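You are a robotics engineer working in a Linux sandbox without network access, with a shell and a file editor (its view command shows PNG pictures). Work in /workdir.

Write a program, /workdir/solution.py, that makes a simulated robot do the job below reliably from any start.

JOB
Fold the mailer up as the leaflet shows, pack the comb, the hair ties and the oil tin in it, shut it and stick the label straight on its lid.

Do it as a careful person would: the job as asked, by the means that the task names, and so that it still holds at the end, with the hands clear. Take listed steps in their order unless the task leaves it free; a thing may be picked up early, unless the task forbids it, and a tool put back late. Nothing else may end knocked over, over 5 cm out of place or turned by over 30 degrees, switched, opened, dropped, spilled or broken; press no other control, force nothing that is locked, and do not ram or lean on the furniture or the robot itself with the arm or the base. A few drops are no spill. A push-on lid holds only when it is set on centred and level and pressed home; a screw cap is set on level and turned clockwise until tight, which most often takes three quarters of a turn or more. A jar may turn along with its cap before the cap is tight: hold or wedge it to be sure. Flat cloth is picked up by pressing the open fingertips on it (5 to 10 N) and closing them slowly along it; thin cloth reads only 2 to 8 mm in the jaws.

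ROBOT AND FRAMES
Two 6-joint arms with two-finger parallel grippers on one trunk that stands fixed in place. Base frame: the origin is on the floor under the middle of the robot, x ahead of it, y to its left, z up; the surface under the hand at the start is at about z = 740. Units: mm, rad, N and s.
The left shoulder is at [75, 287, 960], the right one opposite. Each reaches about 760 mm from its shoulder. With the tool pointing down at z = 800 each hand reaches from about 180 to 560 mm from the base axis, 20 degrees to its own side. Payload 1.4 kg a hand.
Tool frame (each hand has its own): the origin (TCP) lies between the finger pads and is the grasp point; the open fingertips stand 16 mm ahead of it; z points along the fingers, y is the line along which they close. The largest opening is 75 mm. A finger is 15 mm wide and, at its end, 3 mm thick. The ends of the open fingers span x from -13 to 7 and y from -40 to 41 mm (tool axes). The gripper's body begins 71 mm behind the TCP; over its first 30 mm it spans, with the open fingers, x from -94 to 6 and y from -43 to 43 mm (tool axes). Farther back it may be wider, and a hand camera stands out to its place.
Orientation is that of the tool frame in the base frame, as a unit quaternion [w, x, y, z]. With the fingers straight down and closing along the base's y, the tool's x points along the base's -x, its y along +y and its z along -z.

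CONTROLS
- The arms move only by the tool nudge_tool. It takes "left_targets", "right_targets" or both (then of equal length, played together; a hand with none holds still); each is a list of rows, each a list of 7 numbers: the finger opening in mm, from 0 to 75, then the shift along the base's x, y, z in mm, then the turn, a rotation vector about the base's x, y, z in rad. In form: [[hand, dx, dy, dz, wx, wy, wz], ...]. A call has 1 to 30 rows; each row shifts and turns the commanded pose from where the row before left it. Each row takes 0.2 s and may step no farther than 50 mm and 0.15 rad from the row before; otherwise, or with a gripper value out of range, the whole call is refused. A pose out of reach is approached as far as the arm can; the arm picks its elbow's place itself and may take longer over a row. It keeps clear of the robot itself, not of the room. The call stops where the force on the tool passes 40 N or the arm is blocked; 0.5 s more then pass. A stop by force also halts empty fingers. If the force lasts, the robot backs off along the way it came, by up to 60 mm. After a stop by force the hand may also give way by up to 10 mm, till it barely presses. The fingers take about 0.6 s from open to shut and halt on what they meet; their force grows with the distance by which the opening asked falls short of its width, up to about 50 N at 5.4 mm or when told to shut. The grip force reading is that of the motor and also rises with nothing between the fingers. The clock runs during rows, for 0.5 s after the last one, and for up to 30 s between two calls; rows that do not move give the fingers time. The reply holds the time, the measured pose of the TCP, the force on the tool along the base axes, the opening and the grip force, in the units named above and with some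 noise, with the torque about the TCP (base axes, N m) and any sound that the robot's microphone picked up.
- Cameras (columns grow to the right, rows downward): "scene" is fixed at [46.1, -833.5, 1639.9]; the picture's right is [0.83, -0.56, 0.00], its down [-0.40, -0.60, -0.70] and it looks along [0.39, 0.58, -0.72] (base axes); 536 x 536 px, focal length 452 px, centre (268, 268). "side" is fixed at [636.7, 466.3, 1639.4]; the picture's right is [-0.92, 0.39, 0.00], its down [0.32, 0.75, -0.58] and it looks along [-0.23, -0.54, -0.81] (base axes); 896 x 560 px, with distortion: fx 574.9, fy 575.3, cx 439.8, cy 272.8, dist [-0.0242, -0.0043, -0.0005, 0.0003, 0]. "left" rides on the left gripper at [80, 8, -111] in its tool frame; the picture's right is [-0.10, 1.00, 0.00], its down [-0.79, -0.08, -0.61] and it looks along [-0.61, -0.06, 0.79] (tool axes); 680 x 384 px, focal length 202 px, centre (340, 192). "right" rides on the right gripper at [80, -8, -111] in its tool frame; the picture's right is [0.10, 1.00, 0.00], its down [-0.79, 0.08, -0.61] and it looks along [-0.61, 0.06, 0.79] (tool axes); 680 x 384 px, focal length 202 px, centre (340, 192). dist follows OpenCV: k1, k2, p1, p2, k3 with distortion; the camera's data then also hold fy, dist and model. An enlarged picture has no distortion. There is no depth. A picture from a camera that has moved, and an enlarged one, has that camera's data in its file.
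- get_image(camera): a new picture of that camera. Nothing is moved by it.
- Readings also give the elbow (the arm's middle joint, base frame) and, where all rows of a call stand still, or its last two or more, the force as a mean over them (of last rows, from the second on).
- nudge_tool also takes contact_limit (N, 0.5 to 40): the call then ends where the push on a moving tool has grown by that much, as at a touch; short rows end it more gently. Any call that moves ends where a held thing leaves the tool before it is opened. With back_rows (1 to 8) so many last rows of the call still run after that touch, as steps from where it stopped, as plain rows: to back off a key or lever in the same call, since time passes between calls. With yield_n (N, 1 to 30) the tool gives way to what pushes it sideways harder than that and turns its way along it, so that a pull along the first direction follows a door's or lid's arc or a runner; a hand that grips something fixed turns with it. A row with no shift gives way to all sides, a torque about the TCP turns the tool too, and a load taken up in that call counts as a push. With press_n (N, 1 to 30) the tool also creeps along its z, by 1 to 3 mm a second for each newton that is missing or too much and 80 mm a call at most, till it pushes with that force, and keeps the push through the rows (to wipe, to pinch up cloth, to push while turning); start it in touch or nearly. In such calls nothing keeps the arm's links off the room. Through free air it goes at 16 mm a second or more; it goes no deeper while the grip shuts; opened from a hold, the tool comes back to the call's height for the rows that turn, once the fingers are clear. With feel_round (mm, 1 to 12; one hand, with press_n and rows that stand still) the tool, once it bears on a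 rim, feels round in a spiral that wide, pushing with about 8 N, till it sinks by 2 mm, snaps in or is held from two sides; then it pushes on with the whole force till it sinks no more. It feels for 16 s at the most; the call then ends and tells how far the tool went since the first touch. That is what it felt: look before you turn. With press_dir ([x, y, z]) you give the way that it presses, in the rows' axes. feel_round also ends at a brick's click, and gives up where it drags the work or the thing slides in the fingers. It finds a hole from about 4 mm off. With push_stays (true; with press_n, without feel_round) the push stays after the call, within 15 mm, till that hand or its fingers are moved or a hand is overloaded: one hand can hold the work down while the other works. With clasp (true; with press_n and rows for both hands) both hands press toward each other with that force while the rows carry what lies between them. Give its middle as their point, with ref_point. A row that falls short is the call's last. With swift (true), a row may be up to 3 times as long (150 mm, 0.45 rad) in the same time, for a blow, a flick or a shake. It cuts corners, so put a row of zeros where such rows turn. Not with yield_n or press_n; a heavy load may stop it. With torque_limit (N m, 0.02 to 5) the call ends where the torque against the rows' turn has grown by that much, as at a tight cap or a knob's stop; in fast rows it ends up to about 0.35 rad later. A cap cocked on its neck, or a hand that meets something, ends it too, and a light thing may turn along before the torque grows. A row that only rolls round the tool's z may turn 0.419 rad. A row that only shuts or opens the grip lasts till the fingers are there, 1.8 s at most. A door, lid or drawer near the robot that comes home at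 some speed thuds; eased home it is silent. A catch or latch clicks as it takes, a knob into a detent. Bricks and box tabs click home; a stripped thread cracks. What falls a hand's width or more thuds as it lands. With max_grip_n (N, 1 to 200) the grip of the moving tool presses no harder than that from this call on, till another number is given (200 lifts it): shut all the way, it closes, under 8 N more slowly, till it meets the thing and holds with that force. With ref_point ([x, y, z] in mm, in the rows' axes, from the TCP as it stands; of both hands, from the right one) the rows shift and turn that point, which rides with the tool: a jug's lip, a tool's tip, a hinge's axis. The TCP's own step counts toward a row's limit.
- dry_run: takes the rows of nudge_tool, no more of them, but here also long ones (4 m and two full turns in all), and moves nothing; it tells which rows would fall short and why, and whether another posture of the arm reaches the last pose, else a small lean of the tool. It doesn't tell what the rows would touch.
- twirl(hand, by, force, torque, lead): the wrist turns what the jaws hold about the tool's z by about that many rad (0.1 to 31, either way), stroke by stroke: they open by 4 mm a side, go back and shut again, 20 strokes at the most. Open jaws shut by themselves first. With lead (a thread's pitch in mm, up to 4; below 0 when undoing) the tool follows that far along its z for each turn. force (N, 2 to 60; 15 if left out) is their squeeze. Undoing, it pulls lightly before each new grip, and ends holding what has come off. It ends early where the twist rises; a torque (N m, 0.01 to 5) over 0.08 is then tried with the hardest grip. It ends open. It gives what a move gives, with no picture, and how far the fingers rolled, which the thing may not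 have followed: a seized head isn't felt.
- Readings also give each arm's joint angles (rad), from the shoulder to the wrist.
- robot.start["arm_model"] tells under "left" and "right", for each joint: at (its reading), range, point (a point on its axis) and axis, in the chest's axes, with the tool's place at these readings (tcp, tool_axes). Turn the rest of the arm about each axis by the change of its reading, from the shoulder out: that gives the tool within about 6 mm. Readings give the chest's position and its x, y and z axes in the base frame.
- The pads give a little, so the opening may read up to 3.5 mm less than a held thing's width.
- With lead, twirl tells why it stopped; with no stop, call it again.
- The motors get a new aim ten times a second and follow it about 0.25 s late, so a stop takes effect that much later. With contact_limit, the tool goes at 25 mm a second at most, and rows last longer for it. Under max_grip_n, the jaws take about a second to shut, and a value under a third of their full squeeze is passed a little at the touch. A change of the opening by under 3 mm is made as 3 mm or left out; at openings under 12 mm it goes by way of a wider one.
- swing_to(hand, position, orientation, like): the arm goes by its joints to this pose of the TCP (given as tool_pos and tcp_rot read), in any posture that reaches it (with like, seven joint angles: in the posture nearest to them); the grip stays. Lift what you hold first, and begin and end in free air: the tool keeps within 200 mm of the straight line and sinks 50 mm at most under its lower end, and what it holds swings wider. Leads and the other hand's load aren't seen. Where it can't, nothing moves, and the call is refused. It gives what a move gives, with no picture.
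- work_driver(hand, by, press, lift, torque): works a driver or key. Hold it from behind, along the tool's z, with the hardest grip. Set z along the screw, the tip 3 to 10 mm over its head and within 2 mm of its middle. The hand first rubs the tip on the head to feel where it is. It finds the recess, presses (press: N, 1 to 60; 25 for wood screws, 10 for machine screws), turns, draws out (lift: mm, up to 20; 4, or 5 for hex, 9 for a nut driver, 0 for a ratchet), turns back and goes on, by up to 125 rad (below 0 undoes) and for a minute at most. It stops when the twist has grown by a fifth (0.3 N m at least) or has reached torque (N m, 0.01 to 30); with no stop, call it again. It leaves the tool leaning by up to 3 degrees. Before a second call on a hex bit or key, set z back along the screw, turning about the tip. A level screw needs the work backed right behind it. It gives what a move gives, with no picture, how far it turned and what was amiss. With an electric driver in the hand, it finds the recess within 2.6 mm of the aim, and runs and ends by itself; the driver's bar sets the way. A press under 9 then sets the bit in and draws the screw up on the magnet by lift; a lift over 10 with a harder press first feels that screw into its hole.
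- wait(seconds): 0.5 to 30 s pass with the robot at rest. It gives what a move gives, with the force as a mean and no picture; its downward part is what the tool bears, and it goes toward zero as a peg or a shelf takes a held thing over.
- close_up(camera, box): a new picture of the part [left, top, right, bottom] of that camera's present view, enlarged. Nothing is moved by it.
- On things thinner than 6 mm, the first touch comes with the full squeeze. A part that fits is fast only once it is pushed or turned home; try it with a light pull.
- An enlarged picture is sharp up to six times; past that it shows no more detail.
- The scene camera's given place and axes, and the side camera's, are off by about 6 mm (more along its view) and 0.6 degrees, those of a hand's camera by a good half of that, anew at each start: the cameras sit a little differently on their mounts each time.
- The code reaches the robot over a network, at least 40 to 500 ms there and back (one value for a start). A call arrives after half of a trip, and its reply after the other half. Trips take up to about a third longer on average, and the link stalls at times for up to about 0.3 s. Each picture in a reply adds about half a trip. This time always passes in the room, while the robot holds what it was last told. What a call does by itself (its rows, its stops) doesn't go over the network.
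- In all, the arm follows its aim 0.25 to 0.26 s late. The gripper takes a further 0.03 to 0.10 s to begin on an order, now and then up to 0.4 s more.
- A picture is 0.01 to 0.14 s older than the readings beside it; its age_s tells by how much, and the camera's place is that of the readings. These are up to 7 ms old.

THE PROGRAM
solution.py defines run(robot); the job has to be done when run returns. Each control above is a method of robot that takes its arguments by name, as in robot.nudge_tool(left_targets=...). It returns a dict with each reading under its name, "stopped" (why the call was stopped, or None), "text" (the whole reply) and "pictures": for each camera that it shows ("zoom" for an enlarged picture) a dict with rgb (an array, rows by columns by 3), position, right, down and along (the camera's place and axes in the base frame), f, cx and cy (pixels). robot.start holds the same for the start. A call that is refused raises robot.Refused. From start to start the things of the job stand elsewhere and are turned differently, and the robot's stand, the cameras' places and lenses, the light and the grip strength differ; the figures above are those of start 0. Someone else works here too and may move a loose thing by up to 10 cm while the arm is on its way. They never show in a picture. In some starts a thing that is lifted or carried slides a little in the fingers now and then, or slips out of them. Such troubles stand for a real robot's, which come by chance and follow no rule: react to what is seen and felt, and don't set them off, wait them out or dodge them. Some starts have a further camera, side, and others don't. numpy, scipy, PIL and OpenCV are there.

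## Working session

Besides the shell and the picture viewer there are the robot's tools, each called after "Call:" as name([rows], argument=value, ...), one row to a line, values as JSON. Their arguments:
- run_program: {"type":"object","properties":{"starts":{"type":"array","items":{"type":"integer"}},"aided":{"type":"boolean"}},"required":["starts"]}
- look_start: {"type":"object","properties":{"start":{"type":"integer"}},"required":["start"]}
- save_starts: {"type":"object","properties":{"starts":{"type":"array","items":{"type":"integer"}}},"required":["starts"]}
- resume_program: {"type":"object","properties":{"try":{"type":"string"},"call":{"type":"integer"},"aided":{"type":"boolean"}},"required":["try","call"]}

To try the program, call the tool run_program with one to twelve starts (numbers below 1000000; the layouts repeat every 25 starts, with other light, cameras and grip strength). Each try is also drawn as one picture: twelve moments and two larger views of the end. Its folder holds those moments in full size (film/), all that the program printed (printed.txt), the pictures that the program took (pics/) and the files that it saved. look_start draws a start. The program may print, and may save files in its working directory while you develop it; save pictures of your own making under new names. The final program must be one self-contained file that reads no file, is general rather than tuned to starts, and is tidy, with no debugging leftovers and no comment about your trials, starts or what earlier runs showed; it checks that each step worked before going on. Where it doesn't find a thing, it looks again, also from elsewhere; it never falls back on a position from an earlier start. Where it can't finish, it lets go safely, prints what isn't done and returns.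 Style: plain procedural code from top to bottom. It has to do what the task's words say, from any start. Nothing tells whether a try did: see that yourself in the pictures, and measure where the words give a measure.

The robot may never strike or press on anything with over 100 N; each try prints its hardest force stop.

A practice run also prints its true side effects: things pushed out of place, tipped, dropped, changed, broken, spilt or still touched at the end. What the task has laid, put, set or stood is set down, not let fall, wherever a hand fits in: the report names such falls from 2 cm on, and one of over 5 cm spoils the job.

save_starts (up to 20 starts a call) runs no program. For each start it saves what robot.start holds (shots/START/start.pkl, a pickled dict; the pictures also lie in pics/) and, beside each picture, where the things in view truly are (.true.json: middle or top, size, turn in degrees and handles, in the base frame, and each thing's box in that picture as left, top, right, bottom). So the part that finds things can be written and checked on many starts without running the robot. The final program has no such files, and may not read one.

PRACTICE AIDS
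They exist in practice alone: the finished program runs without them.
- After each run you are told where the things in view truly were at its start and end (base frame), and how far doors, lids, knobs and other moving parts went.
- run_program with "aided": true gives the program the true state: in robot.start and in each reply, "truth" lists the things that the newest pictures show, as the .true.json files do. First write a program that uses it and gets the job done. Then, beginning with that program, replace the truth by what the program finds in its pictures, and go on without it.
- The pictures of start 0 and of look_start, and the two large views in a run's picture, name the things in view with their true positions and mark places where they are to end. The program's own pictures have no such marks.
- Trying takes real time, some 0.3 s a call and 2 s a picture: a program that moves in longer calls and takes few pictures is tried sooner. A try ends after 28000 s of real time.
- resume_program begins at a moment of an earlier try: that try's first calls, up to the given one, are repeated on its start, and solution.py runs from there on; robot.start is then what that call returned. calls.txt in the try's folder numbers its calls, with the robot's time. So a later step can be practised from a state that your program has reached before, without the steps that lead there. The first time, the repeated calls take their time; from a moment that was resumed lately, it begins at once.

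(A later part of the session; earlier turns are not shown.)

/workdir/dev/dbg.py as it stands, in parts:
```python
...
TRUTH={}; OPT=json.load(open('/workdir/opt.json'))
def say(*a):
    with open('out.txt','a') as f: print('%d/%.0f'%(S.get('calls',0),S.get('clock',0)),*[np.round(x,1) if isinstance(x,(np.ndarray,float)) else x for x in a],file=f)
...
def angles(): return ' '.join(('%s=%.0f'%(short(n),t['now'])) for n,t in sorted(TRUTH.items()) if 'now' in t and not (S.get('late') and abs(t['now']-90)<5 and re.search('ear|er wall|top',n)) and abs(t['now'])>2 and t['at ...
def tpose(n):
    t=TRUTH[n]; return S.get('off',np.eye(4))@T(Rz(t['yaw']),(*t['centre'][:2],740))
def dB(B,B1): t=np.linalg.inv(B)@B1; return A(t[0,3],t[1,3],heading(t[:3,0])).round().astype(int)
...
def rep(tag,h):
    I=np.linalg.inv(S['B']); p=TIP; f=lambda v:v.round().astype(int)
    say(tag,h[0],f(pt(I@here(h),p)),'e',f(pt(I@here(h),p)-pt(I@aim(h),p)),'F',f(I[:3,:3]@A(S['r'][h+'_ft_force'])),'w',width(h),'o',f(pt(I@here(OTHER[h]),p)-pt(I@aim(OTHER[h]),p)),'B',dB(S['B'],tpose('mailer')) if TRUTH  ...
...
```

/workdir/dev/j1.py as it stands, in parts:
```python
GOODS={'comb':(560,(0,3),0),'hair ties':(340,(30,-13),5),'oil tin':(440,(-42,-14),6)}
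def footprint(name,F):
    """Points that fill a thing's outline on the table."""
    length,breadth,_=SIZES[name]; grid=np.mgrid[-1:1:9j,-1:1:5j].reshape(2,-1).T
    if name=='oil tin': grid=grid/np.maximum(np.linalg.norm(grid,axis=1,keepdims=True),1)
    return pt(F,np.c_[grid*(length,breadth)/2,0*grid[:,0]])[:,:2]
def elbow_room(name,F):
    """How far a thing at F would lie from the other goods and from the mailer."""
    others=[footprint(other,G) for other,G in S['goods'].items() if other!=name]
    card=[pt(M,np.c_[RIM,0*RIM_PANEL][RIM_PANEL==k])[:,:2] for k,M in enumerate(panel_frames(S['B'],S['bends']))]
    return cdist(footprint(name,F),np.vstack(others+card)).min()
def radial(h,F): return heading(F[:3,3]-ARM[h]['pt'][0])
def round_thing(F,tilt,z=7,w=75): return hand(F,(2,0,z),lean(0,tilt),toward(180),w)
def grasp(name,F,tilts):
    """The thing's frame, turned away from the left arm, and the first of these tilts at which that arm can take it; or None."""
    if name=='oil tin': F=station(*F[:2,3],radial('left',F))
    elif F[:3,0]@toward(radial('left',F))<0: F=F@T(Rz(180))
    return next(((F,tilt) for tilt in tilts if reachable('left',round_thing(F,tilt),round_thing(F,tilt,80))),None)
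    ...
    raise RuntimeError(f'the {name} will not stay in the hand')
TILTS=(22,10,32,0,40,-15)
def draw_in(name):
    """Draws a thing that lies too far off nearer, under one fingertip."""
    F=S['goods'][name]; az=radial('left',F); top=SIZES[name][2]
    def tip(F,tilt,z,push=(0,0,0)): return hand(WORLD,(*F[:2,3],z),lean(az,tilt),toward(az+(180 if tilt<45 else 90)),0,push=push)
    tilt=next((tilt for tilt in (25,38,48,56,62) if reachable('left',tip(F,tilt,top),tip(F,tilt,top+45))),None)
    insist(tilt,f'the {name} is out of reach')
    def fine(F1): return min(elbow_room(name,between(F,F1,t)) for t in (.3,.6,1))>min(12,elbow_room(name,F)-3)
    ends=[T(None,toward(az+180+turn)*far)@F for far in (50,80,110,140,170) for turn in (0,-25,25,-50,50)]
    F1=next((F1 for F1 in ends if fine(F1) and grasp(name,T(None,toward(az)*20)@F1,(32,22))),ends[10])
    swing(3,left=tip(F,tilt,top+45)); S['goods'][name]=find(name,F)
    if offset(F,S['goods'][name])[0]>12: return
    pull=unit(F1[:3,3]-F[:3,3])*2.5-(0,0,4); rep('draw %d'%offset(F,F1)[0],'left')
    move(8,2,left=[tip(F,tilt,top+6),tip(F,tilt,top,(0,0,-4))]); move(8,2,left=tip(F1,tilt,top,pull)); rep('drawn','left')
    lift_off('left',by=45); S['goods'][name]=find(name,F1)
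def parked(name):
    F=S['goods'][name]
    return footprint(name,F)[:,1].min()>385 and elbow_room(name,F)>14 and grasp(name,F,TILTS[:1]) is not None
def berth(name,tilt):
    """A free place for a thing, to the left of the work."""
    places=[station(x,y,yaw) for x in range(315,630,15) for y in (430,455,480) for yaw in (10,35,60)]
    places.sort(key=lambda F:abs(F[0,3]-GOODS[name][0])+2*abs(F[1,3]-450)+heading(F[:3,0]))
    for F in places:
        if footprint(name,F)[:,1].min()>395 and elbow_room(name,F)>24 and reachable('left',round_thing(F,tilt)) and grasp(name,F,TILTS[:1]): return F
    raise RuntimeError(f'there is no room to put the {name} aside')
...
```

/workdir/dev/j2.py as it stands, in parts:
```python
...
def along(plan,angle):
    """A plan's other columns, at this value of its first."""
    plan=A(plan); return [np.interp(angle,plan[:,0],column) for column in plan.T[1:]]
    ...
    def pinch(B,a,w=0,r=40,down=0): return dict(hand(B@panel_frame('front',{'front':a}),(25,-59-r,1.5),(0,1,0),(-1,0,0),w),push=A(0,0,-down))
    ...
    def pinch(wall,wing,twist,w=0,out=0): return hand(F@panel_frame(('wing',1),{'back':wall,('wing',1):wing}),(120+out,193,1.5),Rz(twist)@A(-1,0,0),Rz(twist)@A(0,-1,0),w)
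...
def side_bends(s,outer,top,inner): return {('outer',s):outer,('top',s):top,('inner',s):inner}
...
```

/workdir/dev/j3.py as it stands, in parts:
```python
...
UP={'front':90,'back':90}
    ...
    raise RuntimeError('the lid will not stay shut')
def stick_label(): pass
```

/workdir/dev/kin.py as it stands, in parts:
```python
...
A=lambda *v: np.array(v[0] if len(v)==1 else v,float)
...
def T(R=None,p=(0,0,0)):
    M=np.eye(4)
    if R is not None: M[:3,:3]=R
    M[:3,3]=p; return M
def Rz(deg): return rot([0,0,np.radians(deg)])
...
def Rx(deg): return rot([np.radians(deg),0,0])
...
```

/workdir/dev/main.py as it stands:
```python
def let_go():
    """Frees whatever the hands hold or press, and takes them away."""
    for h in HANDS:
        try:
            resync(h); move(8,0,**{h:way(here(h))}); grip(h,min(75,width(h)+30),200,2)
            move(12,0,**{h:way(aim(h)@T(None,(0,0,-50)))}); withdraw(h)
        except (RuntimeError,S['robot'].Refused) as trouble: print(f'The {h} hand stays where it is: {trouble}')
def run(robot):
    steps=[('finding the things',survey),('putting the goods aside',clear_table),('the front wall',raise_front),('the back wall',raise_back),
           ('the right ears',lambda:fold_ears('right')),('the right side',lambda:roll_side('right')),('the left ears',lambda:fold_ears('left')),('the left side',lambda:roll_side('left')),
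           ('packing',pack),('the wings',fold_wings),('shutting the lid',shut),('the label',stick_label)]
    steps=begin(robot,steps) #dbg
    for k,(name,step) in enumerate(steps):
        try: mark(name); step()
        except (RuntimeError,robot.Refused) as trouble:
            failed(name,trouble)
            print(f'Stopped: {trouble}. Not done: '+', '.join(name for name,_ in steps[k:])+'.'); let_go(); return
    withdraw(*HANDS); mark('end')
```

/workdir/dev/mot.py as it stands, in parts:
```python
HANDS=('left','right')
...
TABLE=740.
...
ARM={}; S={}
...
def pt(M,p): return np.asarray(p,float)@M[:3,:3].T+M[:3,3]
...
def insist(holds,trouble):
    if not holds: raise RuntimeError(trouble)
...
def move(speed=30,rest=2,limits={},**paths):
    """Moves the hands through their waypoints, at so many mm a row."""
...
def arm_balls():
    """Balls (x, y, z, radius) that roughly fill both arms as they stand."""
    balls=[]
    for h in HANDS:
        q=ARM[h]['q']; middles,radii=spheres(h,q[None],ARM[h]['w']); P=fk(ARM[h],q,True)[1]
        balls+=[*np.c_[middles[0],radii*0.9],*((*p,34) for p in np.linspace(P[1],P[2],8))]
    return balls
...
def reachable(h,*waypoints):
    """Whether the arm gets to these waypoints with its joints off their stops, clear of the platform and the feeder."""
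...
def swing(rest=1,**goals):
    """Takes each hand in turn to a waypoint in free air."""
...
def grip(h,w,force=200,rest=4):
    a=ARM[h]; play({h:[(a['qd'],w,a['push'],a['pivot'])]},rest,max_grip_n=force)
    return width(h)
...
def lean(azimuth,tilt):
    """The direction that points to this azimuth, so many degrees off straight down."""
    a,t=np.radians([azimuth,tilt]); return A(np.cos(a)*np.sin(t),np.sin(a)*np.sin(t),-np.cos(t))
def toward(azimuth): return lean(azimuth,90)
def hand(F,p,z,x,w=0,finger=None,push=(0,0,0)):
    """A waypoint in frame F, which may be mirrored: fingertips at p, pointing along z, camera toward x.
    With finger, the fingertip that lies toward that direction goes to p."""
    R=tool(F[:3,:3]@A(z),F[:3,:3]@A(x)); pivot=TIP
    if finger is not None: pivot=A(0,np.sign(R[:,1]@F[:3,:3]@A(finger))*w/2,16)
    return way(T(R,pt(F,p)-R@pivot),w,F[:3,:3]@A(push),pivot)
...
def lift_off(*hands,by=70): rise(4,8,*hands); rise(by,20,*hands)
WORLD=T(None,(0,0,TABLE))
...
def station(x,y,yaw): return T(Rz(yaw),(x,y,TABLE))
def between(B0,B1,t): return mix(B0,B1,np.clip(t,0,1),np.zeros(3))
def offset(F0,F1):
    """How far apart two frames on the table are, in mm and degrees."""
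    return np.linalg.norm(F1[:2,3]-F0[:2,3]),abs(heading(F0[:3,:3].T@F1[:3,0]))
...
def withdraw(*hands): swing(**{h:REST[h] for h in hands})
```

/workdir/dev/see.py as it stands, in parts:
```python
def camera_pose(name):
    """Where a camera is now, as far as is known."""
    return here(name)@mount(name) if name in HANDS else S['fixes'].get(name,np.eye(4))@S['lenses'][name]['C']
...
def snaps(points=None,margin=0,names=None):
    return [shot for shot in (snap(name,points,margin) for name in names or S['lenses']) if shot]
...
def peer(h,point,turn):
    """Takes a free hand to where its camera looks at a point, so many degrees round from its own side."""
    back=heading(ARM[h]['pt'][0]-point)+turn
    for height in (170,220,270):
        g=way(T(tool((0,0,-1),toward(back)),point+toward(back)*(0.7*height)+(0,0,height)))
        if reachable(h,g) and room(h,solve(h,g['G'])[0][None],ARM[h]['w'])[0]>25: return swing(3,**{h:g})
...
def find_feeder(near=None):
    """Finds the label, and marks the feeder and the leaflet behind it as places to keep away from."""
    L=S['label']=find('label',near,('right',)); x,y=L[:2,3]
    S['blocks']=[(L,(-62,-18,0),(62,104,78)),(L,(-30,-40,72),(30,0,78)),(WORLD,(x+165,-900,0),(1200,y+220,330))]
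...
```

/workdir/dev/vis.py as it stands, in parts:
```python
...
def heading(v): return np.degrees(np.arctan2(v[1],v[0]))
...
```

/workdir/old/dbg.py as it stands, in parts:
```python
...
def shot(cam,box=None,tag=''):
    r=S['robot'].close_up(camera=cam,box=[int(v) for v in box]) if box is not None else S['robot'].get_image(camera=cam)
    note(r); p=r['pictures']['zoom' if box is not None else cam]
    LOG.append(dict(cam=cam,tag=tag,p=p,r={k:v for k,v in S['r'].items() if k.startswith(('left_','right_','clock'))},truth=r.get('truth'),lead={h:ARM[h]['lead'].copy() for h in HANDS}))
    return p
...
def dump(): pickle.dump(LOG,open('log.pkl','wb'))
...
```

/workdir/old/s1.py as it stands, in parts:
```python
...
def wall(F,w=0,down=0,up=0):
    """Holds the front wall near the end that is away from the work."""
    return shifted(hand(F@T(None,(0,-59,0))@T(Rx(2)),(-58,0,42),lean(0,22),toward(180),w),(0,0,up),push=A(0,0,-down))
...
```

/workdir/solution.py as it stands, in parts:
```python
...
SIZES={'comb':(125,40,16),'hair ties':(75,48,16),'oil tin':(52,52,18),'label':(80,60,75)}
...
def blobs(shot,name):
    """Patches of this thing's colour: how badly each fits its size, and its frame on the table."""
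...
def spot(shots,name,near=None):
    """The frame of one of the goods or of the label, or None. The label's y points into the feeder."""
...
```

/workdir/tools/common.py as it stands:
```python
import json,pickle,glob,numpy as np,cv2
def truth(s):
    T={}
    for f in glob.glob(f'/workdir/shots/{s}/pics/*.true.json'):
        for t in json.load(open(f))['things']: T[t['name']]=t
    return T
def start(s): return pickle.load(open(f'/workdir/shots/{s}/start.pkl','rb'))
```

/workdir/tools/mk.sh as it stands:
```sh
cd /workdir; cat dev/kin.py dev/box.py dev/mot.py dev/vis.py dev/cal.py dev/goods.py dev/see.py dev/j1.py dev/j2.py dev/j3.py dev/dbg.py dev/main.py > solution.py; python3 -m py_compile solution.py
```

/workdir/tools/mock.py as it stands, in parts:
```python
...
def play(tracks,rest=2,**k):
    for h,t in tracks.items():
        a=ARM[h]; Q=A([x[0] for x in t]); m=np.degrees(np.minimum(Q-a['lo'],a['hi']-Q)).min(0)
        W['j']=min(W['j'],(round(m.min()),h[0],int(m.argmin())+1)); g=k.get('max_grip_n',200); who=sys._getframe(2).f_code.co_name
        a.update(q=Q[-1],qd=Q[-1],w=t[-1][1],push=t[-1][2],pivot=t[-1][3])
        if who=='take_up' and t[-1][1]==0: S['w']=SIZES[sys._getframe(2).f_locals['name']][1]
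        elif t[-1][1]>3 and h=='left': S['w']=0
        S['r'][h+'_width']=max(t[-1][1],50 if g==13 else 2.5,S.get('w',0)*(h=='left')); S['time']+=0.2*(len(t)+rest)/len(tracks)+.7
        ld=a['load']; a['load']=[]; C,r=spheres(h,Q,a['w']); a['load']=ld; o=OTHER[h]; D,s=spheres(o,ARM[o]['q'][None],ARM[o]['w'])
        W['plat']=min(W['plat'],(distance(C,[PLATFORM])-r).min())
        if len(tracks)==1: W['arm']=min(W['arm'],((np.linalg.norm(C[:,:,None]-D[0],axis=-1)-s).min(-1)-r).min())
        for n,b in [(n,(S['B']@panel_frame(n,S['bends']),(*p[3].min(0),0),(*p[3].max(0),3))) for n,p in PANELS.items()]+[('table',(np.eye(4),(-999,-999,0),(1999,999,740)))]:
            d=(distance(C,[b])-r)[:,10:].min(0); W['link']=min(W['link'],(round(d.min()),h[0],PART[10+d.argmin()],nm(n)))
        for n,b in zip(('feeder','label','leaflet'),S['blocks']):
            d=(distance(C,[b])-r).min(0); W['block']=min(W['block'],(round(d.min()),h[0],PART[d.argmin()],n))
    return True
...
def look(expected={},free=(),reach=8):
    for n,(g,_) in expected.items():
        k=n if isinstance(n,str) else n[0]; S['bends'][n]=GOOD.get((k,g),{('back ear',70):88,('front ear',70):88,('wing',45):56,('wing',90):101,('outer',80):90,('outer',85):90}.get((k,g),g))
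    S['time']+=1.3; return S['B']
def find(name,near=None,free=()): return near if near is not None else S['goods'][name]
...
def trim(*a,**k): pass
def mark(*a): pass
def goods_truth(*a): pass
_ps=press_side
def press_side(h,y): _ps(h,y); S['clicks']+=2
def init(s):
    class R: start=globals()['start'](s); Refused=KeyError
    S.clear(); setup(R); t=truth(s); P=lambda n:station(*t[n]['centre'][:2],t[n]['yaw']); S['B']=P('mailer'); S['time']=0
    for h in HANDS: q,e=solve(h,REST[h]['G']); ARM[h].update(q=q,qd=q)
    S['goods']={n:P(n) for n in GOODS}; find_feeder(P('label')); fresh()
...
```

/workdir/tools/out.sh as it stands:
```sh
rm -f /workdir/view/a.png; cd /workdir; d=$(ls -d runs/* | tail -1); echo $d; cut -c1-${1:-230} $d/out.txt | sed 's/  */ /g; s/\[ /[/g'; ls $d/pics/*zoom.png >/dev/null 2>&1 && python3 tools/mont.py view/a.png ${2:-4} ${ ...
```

```bash
cd /workdir && python3 - <<'E'
import re
s=open('dev/j1.py').read()
a=s.index("TILTS=(22"); b=s.index("def parked")
s=s[:a]+'''TILTS=(22,10,32,0,40,-15)
def draw_in(name):
    """Draws a thing that lies too far off nearer: with a fingertip behind it, or else by its near end."""
    F=S['goods'][name]; az=radial('left',F); length,breadth,_=SIZES[name]
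    if name=='oil tin': F=station(*F[:2,3],az)
    turn=90*round((az-heading(F[:3,0]))/90); F=F@T(Rz(turn)); half=(breadth if turn%180 else length)/2
    def hook(F,tilt,z=6,out=0): return hand(WORLD,pt(F,(half+18+out,0,z-TABLE)),lean(az,tilt),toward(az+90))
    def nip(F,tilt,z=6,out=0): return round_thing(F@T(None,(13-half,0,0)),tilt,z,None)
    ways=[(hook,tilt) for tilt in (25,38,45,52,58)]+[(nip,tilt) for tilt in (40,45,48) if turn%180==0]
    reach,tilt=next(((reach,tilt) for reach,tilt in ways if reachable('left',reach(F,tilt),reach(F,tilt,60))),(None,None))
    insist(reach,f'the {name} is out of reach')
    def fine(F1): return min(elbow_room(name,between(F,F1,t)) for t in (.3,.6,1))>min(12,elbow_room(name,F)-3)
    ends=[T(None,toward((az+radial('left',F@T(None,(400,0,0))))/2+180+turn)*far)@F for far in (50,80,110,140,170) for turn in (0,-20,20,-40,40)]
    F1=next((F1 for F1 in ends if fine(F1) and grasp(name,T(None,toward(az)*20)@F1,(32,22))),ends[10])
    swing(3,left=dict(reach(F,tilt,60),w=0 if reach is hook else 75)); S['goods'][name]=find(name,F)
    if offset(F,S['goods'][name])[0]>8: return
    move(8,2,left=[reach(F,tilt,25),reach(F,tilt)]); grip('left',0,15,4); rep('draw %d'%offset(F,F1)[0],'left')
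    move(8,2,left=[reach(between(F,F1,t),tilt,6,-10) for t in (0.3,1)]); rep('drawn','left')
    if reach is nip: grip('left',75,200,2)
    move(12,0,left=[reach(F1,tilt,14),reach(F1,tilt,70)]); S['goods'][name]=find(name,F1)
'''+s[b:]
s=s.replace("reachable('left',round_thing(F,tilt)) and grasp(name,F,TILTS[:1]): return F","grasp(name,F,(tilt,)) and grasp(name,F,TILTS[:1]): return F")
open('dev/j1.py','w').write(s)
s=open('dev/j3.py').read()
s=s.replace("def stick_label(): pass\n",'')
open('dev/j3.py','w').write(s)
open('dev/j4.py','w').write('''def see_label(F):
    """How the label lies within the plane of the frame F, where it is expected; or None."""
    middle=station(500,0,0); flat=middle@T(None,(0,0,SIZES['label'][2]))@np.linalg.inv(F)
    seen=[patch for shot in snaps(F[:3,3],70) for patch in blobs(dict(shot,C=flat@shot['C']),'label') if offset(middle,patch[1])[0]<30]
    misfit,G=min(seen,key=lambda patch:patch[0],default=(99,None)); saw_label(F,seen)
    if misfit<16: return T(Rz(heading(G[:3,0])%180-90),G[:3,3]-middle[:3,3])
def at_label(L,az,back=0,up=0,w=0):
    """The pinch on the label's free end in the feeder, from this azimuth."""
    return hand(L,A(-19*toward(az)[0],-24,75+up)-toward(az)*back,lean(az,57),toward(az-90 if az<100 else az+90),w)
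def with_label(F,az,w=0,back=0):
    """The same pinch, with the label flat between the jaws in the frame F."""
    return hand(F,A(-19*toward(az)[0],-24,0)-toward(az)*back,toward(az),toward(az-90 if az<100 else az+90),w)
def label_place(B): return B@T(None,(20,0,66))
def over_lid(B,up,bow=34):
    """The label's frame when it slopes down to its place on the lid, its far edge so high over that."""
    return label_place(B)@T(None,(0,40,up))@T(Rx(-bow))@T(None,(0,-64,0))@T(Rx(bow-34))@T(None,(0,24,0))
def peel():
    """Takes the label off the feeder with the right hand. Gives the azimuth of the pinch and a place for the mailer that suits it."""
    for _ in range(4):
        withdraw('right'); find_feeder(S['label']); L=S['label']; blocks,S['blocks']=S['blocks'],S['blocks'][2:]
        plans=[(az,station(393,y,yaw)) for az in (50,70,90,130,110) for y,yaw in ((-30,-55),(-10,-75),(10,-95),(20,-115))]
        plan=next(((az,B) for az,B in plans if reachable('right',at_label(L,az),at_label(L,az,30),at_label(L,az,0,90),*(with_label(over_lid(B,up),az) for up in (0,60)))),None)
        S['blocks']=blocks; insist(plan,'the label is out of reach'); az,B=plan
        say('peel',az,B[:2,3],heading(B[:3,0]))
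        swing(2,right=at_label(L,az,30,5,34)); moved=spot(snaps(pt(L,(0,0,75)),90),'label',L)
        if moved is not None and offset(L,moved)[0]>8: continue
        move(8,2,right=at_label(L,az,w=34)); trim('right'); grip('right',0,200,3); rep('pinch label','right')
        move(5,1,right=at_label(L,az,3,20)); move(8,1,right=at_label(L,az,0,90))
        left=spot(snaps(pt(L,(0,0,75)),90),'label',L)
        if left is None or offset(L,left)[0]>20: return az
    raise RuntimeError('the label will not come off the feeder')
def lay_label(az):
    """Lines the label up over the lid, sets its far edge down, has the left hand press that, and lets it fall flat."""
    ARM['right']['load']=[(0,0,45,35)]; swing(right=with_label(over_lid(S['B'],60),az)); ARM['right']['load']=[]
    B=look(); L=label_place(B); slip=T(Rz(-3.5),(3,0,0))
    def held(up,bow=34,w=0,back=0): return with_label(over_lid(B,up,bow)@np.linalg.inv(slip),az,w,back)
    def tip(z,force=0): return hand(L,(0,32,z),lean(-15,20),toward(150),push=(0,0,-force))
    swing(3,left=hand(L,(-30,45,130),lean(-5,22),toward(160),75)); seen=False
    for _ in range(4):
        move(8,2,right=[held(35),held(12)]); trim('right'); off=see_label(over_lid(B,12))
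        if off is None: continue
        seen=True; slip=slip@off
        if np.all(A(offset(np.eye(4),off))<(2.5,1.2)): break
    insist(seen,'the label is not in the hand')
    move(3,2,right=[held(0,bow) for bow in (34,28,24)]); label_truth('laid')
    swing(left=tip(50)); move(8,1,left=tip(8)); move(2,2,left=[tip(2),tip(1,3)]); label_truth('pressed')
    grip('right',12,200,2); move(4,2,right=held(0,24,12,30)); label_truth('out'); move(10,1,right=held(50,24,12,70)); lift_off('left'); withdraw(*HANDS)
def stick_label():
    """Sticks the label on the lid and presses it down all along."""
    lay_label(peel()); L=label_place(look())
    def dab(y,z,force=0): return hand(L,(0,y,z),lean(90,15),toward(-90),32,push=(0,0,-force))
    swing(right=dab(35,40))
    for y in range(35,-36,-10): move(5,1,right=[dab(y,8),dab(y,1),dab(y,0,8)]); move(5,0,right=dab(y,8))
    lift_off('right'); withdraw('right'); peer('left',L[:3,3],0); off=see_label(label_place(look())); label_truth('end')
    insist(off is not None and offset(np.eye(4),off)[1]<6,'the label is not seen to lie straight on the lid')
''')
s=open('dev/dbg.py').read()
s+='''def label_truth(tag):
    if TRUTH: t=TRUTH['label']; say('LABEL',tag,dB(tpose('mailer'),tpose('label')),t['tilt'],t['foot_top_z'],angles())
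def saw_label(F,seen):
    say('SEELABEL',[(round(m,1),*np.round(G[:2,3]-(500,0),1).tolist(),round(heading(G[:3,0])%180-90,1)) for m,G in sorted(seen,key=lambda p:p[0])[:5]]); label_truth('seen')
    pickle.dump(dict(npic=S['npic'],F=F,C={n:camera_pose(n) for n in S['lenses']},balls=arm_balls()),open('labels.pkl','ab'))
'''
open('dev/dbg.py','w').write(s)
E
sed -i 's#dev/j3.py#dev/j3.py dev/j4.py#' tools/mk.sh; sh tools/mk.sh
cat > /tmp/t.py <<'E'
import sys; sys.argv=['x']
exec(open('/workdir/tools/mock.py').read().split("if __name__")[0])
for s in range(25):
    init(s); L=S['label']; S['blocks']=S['blocks'][2:]
    print(s,L[:2,3],round(heading(L[:3,0])),[az for az in (30,50,70,90,110,130,150) if reachable('right',at_label(L,az),at_label(L,az,30),at_label(L,az,0,90))])
for az in (30,50,70,90,110,130,150):
    print(az,[(x,y,yaw) for x,y in ((393,-30),(380,20),(360,60)) for yaw in (-35,-55,-75,-95,-115) if reachable('right',*(with_label(over_lid(station(x,y,yaw),up),az) for up in (0,60)))])
E
python3 /tmp/t.py
```

```text
0 [ 472. -350.] -115 [30, 50, 70, 90, 110, 130, 150]
1 [ 590. -444.] -73 [30, 50, 70, 110]
2 [ 447. -387.] -57 [30, 50, 110]
3 [ 529. -373.] -83 [30, 50, 70, 90, 110, 130]
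4 [ 526. -399.] -72 [30, 50, 70, 110, 130]
5 [ 570. -483.] -78 [30, 50, 70, 110]
6 [ 375. -365.] -63 [30, 110, 130]
7 [ 438. -253.] -118 [50, 70, 90, 130, 150]
8 [ 487. -290.] -102 [30, 50, 70, 90, 110, 130, 150]
9 [ 373. -297.] -101 [30, 50, 70]
10 [ 477. -351.] -95 [30, 50, 70, 90, 110, 130, 150]
11 [729.  24.] -41 [70, 90]
12 [ 524. -231.] -83 [30, 50, 70, 90, 110, 130, 150]
13 [ 506. -213.] -126 [70, 90, 130, 150]
14 [ 482. -284.] -115 [50, 70, 90, 110, 130, 150]
15 [ 603. -332.] -82 [30, 50, 70, 90, 110, 130]
16 [ 379. -437.] -67 [110]
17 [ 502. -307.] -88 [30, 50, 70, 90, 110, 130, 150]
18 [ 468. -241.] -98 [30, 50, 70, 90, 110, 130, 150]
19 [ 491. -329.] -103 [30, 50, 70, 90, 110, 130, 150]
20 [ 554. -376.] -77 [30, 50, 70, 90, 110, 130]
21 [ 344. -419.] -76 []
22 [ 412. -304.] -96 [30, 50, 70, 110, 130, 150]
23 [ 629. -253.] -55 [30, 50, 70, 110]
24 [ 554. -303.] -91 [30, 50, 70, 90, 110, 130, 150]
30 [(393, -30, -35), (393, -30, -55), (380, 20, -55)]
50 [(393, -30, -35), (393, -30, -55), (393, -30, -75), (380, 20, -35), (380, 20, -55), (380, 20, -75), (360, 60, -35), (360, 60, -55)]
70 [(393, -30, -35), (393, -30, -55), (393, -30, -75), (393, -30, -95), (380, 20, -35), (380, 20, -55), (380, 20, -75), (380, 20, -95), (360, 60, -35), (360, 60, -55), (360, 60, -75)]
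90 [(393, -30, -35), (393, -30, -55), (393, -30, -75), (393, -30, -95), (393, -30, -115), (380, 20, -35), (380, 20, -55), (380, 20, -75), (380, 20, -95), (380, 20, -115), (360, 60, -35), (360, 60, -55), (360, 60, -75), (360, 60, -95), (360, 60, -115)]
110 [(393, -30, -35), (393, -30, -55), (393, -30, -75), (380, 20, -35), (380, 20, -55), (380, 20, -75), (360, 60, -35), (360, 60, -55), (360, 60, -75)]
130 [(393, -30, -35), (393, -30, -55), (393, -30, -75), (393, -30, -95), (380, 20, -35), (380, 20, -55), (380, 20, -75), (380, 20, -95), (360, 60, -35), (360, 60, -55), (360, 60, -75)]
150 [(393, -30, -55), (393, -30, -75), (393, -30, -95), (380, 20, -55), (380, 20, -75), (360, 60, -35), (360, 60, -55), (360, 60, -75)]
```

```bash
cd /workdir && cat > /tmp/t.py <<'E'
import sys; sys.argv=['x']
exec(open('/workdir/tools/mock.py').read().split("if __name__")[0])
def at_label(L,az,tilt,side,back=0,up=0,w=34): return hand(L,A(-19*toward(az)[0],-24,75+up)-toward(az)*back,lean(az,tilt),toward(az+side),w)
for s in (6,16,21,13,11,9,2):
    init(s); L=S['label']; S['blocks']=S['blocks'][2:]
    print(s,L[:2,3],round(heading(L[:3,0])))
    for tilt in (64,57,48,40):
      for side in (-90,90):
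        print('   ',tilt,side,[az for az in (10,30,50,70,90,110,130,150,170) if reachable('right',at_label(L,az,tilt,side),at_label(L,az,tilt,side,30),at_label(L,az,tilt,side,0,90))],end='')
      print()
E
python3 /tmp/t.py
```

```text
6 [ 375. -365.] -63
    64 -90 []    64 90 []
    57 -90 [10, 30]    57 90 [70, 110, 130]
    48 -90 [10, 30]    48 90 [70, 90, 110, 130]
    40 -90 [10, 30, 50]    40 90 [70, 90, 110, 130]
16 [ 379. -437.] -67
    64 -90 [10]    64 90 []
    57 -90 [10]    57 90 [70, 110]
    48 -90 [10, 30]    48 90 [50, 70, 90, 110, 130]
    40 -90 [10, 30, 50]    40 90 [30, 50, 70, 90, 110, 130]
21 [ 344. -419.] -76
    64 -90 []    64 90 []
    57 -90 [10]    57 90 []
    48 -90 [10, 30]    48 90 [70, 90, 110, 130]
    40 -90 [10, 30]    40 90 [70, 90, 110, 130, 150]
13 [ 506. -213.] -126
    64 -90 [70, 90, 110, 130, 150]    64 90 [110, 130, 150, 170]
    57 -90 [70, 90, 110, 130, 150]    57 90 [130, 150, 170]
    48 -90 [70, 90, 110, 130, 150]    48 90 [130, 150, 170]
    40 -90 [70, 90, 110, 130, 150]    40 90 [130, 150, 170]
11 [729.  24.] -41
    64 -90 [50, 70, 90]    64 90 [50, 70]
    57 -90 [70, 90]    57 90 [50, 70]
    48 -90 []    48 90 []
    40 -90 []    40 90 []
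9 [ 373. -297.] -101
    64 -90 [30, 50]    64 90 [170]
    57 -90 [30, 50, 70]    57 90 [170]
    48 -90 [10, 30, 50, 70]    48 90 [130, 150, 170]
    40 -90 [10, 30, 50, 70, 90]    40 90 [110, 130, 150, 170]
2 [ 447. -387.] -57
    64 -90 [10, 30, 70]    64 90 [50, 70, 90, 110]
    57 -90 [10, 30, 50]    57 90 [50, 70, 90, 110]
    48 -90 [10, 30, 50]    48 90 [30, 50, 70, 90, 110]
    40 -90 [10, 30, 50]    40 90 [30, 50, 70, 90, 110, 130]
```

```bash
cd /workdir && python3 - <<'E'
s=open('dev/j4.py').read()
s=s.replace('''def at_label(L,az,back=0,up=0,w=0):''','def at_label(L,az,tilt,back=0,up=0,w=0):').replace("toward(az)*back,lean(az,57)","toward(az)*back,lean(az,tilt)")
a=s.index('def peel'); b=s.index('def lay_label')
s=s[:a]+'''def peel():
    """Takes the label off the feeder with the right hand. Gives the azimuth of the pinch."""
    for _ in range(4):
        withdraw('right'); find_feeder(S['label']); L=S['label']
        ways=[(az,tilt) for tilt in (57,48,64,40) for az in (50,70,90,130,110)]
        side=next((side for side in ways if reachable('right',at_label(L,*side),at_label(L,*side,30),at_label(L,*side,0,90))),None)
        insist(side,'the label is out of reach'); say('peel',side)
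        swing(2,right=at_label(L,*side,30,5,34)); move(8,2,right=at_label(L,*side,w=34)); trim('right'); grip('right',0,200,3); rep('pinch label','right')
        move(5,1,right=at_label(L,*side,3,20)); move(8,1,right=at_label(L,*side,0,90))
        left=spot(snaps(pt(L,(0,0,75)),90),'label',L)
        if left is None or offset(L,left)[0]>20: return side[0]
    raise RuntimeError('the label will not come off the feeder')
'''+s[b:]
open('dev/j4.py','w').write(s)
E
sh tools/mk.sh; cat >> tools/mock.py <<'E'
E
python3 - <<'E'
s=open('/workdir/tools/mock.py').read()
s=s.replace("def mark(*a): pass","def mark(*a): pass\ndef label_truth(*a): pass\ndef snaps(*a): return []\ndef see_label(F): return np.eye(4)\ndef to_end(): S['B']=station(393,-30,-55); S['bends']={**UP,'lid':90,'flap':90,**side_bends(1,90,90,90),**side_bends(-1,90,90,90),**{(n,s):90 for n in ('wing','front ear','back ear') for s in (1,-1)}}")
s=s.replace("if who=='take_up' and","if who=='take_up' and")
open('/workdir/tools/mock.py','w').write(s)
E
(python3 tools/mock.py 'to_end,stick_label' 0 2 6 7 9 12 13 16 18 21 23 | cut -c1-170) ; S=1 python3 tools/mock.py clear_table 0 4 5 8 9 12 21 23 24 | cut -c1-200
```

```text
layout 0
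  peel:pinch label       r  j(20, 'r', 4) plat 151 arm 376 link (67, 'r', 'body', 'outer+') block (-7, 'r', 'tip', 'label')
layout 2
  peel:pinch label       r  j(4, 'r', 3) plat 82 arm 492 link (109, 'r', 'body', 'table') block (-7, 'r', 'tip', 'label')
layout 6
  peel:pinch label       r  j(17, 'r', 4) plat 58 arm 507 link (109, 'r', 'body', 'table') block (-7, 'r', 'tip', 'label')
layout 7
  peel:pinch label       r  j(17, 'r', 4) plat 126 arm 261 link (41, 'r', 'body', 'lid') block (-7, 'r', 'tip', 'label')
layout 9
  peel:pinch label       r  j(20, 'r', 4) plat 48 arm 284 link (76, 'r', 'motor', 'front') block (-7, 'r', 'tip', 'label')
layout 12
  peel:pinch label       r  j(22, 'r', 4) plat 157 arm 294 link (41, 'r', 'body', 'top+') block (-7, 'r', 'tip', 'label')
layout 13
  peel:pinch label       r  j(18, 'r', 4) plat 157 arm 249 link (41, 'r', 'body', 'lid') block (-6, 'r', 'tip', 'label')
layout 16
  peel:pinch label       r  j(19, 'r', 4) plat 35 arm 474 link (109, 'r', 'body', 'table') block (-6, 'r', 'tip', 'label')
layout 18
  peel:pinch label       r  j(20, 'r', 4) plat 124 arm 268 link (41, 'r', 'body', 'lid') block (-7, 'r', 'tip', 'label')
layout 21
  peel:pinch label       r  j(18, 'r', 4) plat 39 arm 505 link (124, 'r', 'body', 'table') block (-7, 'r', 'tip', 'label')
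layout 23
  peel:pinch label       r  j(23, 'r', 4) plat 160 arm 427 link (86, 'r', 'body', 'outer+') block (-7, 'r', 'tip', 'label')
layout 0
  cpu 1 time 70 [array([555., 455.,  10.]), array([345., 455.,  10.]), array([435., 455.,  10.])]
layout 4
  cpu 1 time 69 [array([555., 455.,  10.]), array([345., 455.,  10.]), array([435., 455.,  10.])]
layout 5
  cpu 1 time 70 [array([555., 455.,  10.]), array([345., 455.,  10.]), array([435., 455.,  10.])]
layout 8
  FAILED there is no room to put the hair ties aside ['<module>', 'clear_table', 'park', 'put_aside', 'berth']
  cpu 2 time 46 [array([405., 455.,  10.]), array([445., 343., -72.]), array([525., 455.,  10.])]
layout 9
  cpu 1 time 68 [array([555., 455.,  10.]), array([345., 455.,  10.]), array([435., 455.,  10.])]
layout 12
  cpu 1 time 69 [array([555., 455.,  10.]), array([345., 455.,  10.]), array([435., 455.,  10.])]
layout 21
  cpu 0 time 67 [array([555., 455.,  10.]), array([345., 455.,  10.]), array([435., 455.,  10.])]
layout 23
  FAILED the comb is out of reach ['<module>', 'clear_table', 'park', 'draw_in', 'insist']
  cpu 1 time 17 [array([ 789.,  334., -163.]), array([345., 455.,  10.]), array([710., 163.,  39.])]
layout 24
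  cpu 2 time 67 [array([555., 455.,  10.]), array([371., 415., 171.]), array([435., 480.,  10.])]
```

```bash
cd /workdir && python3 - <<'E'
s=open('dev/j1.py').read()
s=s.replace("(13-half,0,0)),tilt,z,None)","(9-half,0,0)),tilt,z+3,None)").replace("(40,45,48) if","(40,45,48,50) if")
s=s.replace("""    return footprint(name,F)[:,1].min()>385 and elbow_room(name,F)>14 and grasp(name,F,TILTS[:1]) is not None""",
"""    fine=footprint(name,F)[:,1].min()>385 and elbow_room(name,F)>14 and grasp(name,F,TILTS[:1])
    return bool(fine) and abs(F[0,3]-GOODS[name][0])<abs(berth(name,TILTS[0])[0,3]-GOODS[name][0])+45""")
open('dev/j1.py','w').write(s)
E
sh tools/mk.sh;  S=1 python3 tools/mock.py clear_table 1 2 3 6 7 8 10 13 14 15 16 17 18 19 20 22 23 24 | cut -c1-200 | grep -v layout
```

```text
  cpu 0 time 53 [array([555., 455.,  10.]), array([345., 455.,  10.]), array([435., 455.,  10.])]
  cpu 0 time 56 [array([555., 455.,  10.]), array([345., 455.,  10.]), array([435., 455.,  10.])]
  cpu 0 time 55 [array([555., 455.,  10.]), array([345., 455.,  10.]), array([435., 455.,  10.])]
  cpu 0 time 54 [array([555., 455.,  10.]), array([345., 455.,  10.]), array([435., 455.,  10.])]
  cpu 0 time 55 [array([555., 455.,  10.]), array([345., 455.,  10.]), array([435., 455.,  10.])]
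  cpu 2 time 69 [array([555., 455.,  10.]), array([345., 455.,  10.]), array([435., 455.,  10.])]
  cpu 0 time 53 [array([555., 455.,  10.]), array([345., 455.,  10.]), array([435., 455.,  10.])]
  cpu 0 time 52 [array([555., 455.,  10.]), array([345., 455.,  10.]), array([435., 455.,  10.])]
  cpu 0 time 54 [array([555., 455.,  10.]), array([345., 455.,  10.]), array([435., 455.,  10.])]
  cpu 0 time 50 [array([555., 455.,  10.]), array([345., 455.,  10.]), array([435., 455.,  10.])]
  cpu 0 time 56 [array([555., 455.,  10.]), array([345., 455.,  10.]), array([435., 455.,  10.])]
  cpu 0 time 52 [array([555., 455.,  10.]), array([345., 455.,  10.]), array([435., 455.,  10.])]
  cpu 0 time 54 [array([555., 455.,  10.]), array([345., 455.,  10.]), array([435., 455.,  10.])]
  cpu 0 time 54 [array([555., 455.,  10.]), array([345., 455.,  10.]), array([435., 455.,  10.])]
  cpu 0 time 55 [array([555., 455.,  10.]), array([345., 455.,  10.]), array([435., 455.,  10.])]
  cpu 0 time 53 [array([555., 455.,  10.]), array([345., 455.,  10.]), array([435., 455.,  10.])]
  cpu 3 time 87 [array([555., 455.,  10.]), array([345., 455.,  10.]), array([435., 455.,  10.])]
  cpu 2 time 67 [array([555., 455.,  10.]), array([371., 415., 171.]), array([435., 480.,  10.])]
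```

```bash
cd /workdir && echo '{"halt":1}' > opt.json && sed -i "/say('sight'/d; /say('cal',/d; /S\['calcov'\]/d" dev/cal.py && sh tools/mk.sh
cat > tools/log.py <<'E'
import sys,glob,re
# usage: log.py run[_startS] [from-regex [to-regex]] ; brief unless a range is given
pat=sys.argv[1]
for d in sorted(glob.glob('/workdir/runs/%s*'%pat)):
    try: L=open(d+'/out.txt').read().split('\n')
    except OSError: continue
    print('==',d.split('/')[-1])
    if len(sys.argv)>2:
        on=False
        for l in L:
            if not on and re.search(sys.argv[2],l): on=True
            elif on and len(sys.argv)>3 and re.search(sys.argv[3],l): break
            if not on or not l: continue
            m=re.search(r'LOOK\d+ \w+ r\d+ n\d+ s(\S+) b\S+ mv \[(.*?)\] err \[(.*?)\] (.*)',l)
            if m and not m[4] and max(abs(int(v)) for v in (m[2]+' '+m[3]).split())<3: continue
            print(re.sub(r' +',' ',re.sub(r'\[ +','[',l))[:210])
    else:
        o=[]
        for l in L:
            m=re.match(r'(\S+) MARK (.*) cpu (\d+)',l)
            if m: o.append('|%s %s'%(m[1],m[2].replace('the ','')[:10]))
            m=re.search(r'^(\S+) LOOK\d+ \w+ r(\d+) n(\d+) s(\S+) b(\S+) mv \[(.*?)\] err \[(.*?)\]',l)
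            if m and (max(abs(int(v)) for v in m[7].split())>3 or float(m[4])<.65): o.append('{%s s%s err %s}'%(m[1].split('/')[0],m[4],','.join(m[7].split())))
            if re.search('FAILED|IK short|STOPPED|LABEL end|out of reach| IN ',l): o.append('{'+re.sub(r' +',' ',l)[:200 if 'FAILED' in l else 60]+'}')
        print(' '.join(o))
E
```

```text
(no output)
```

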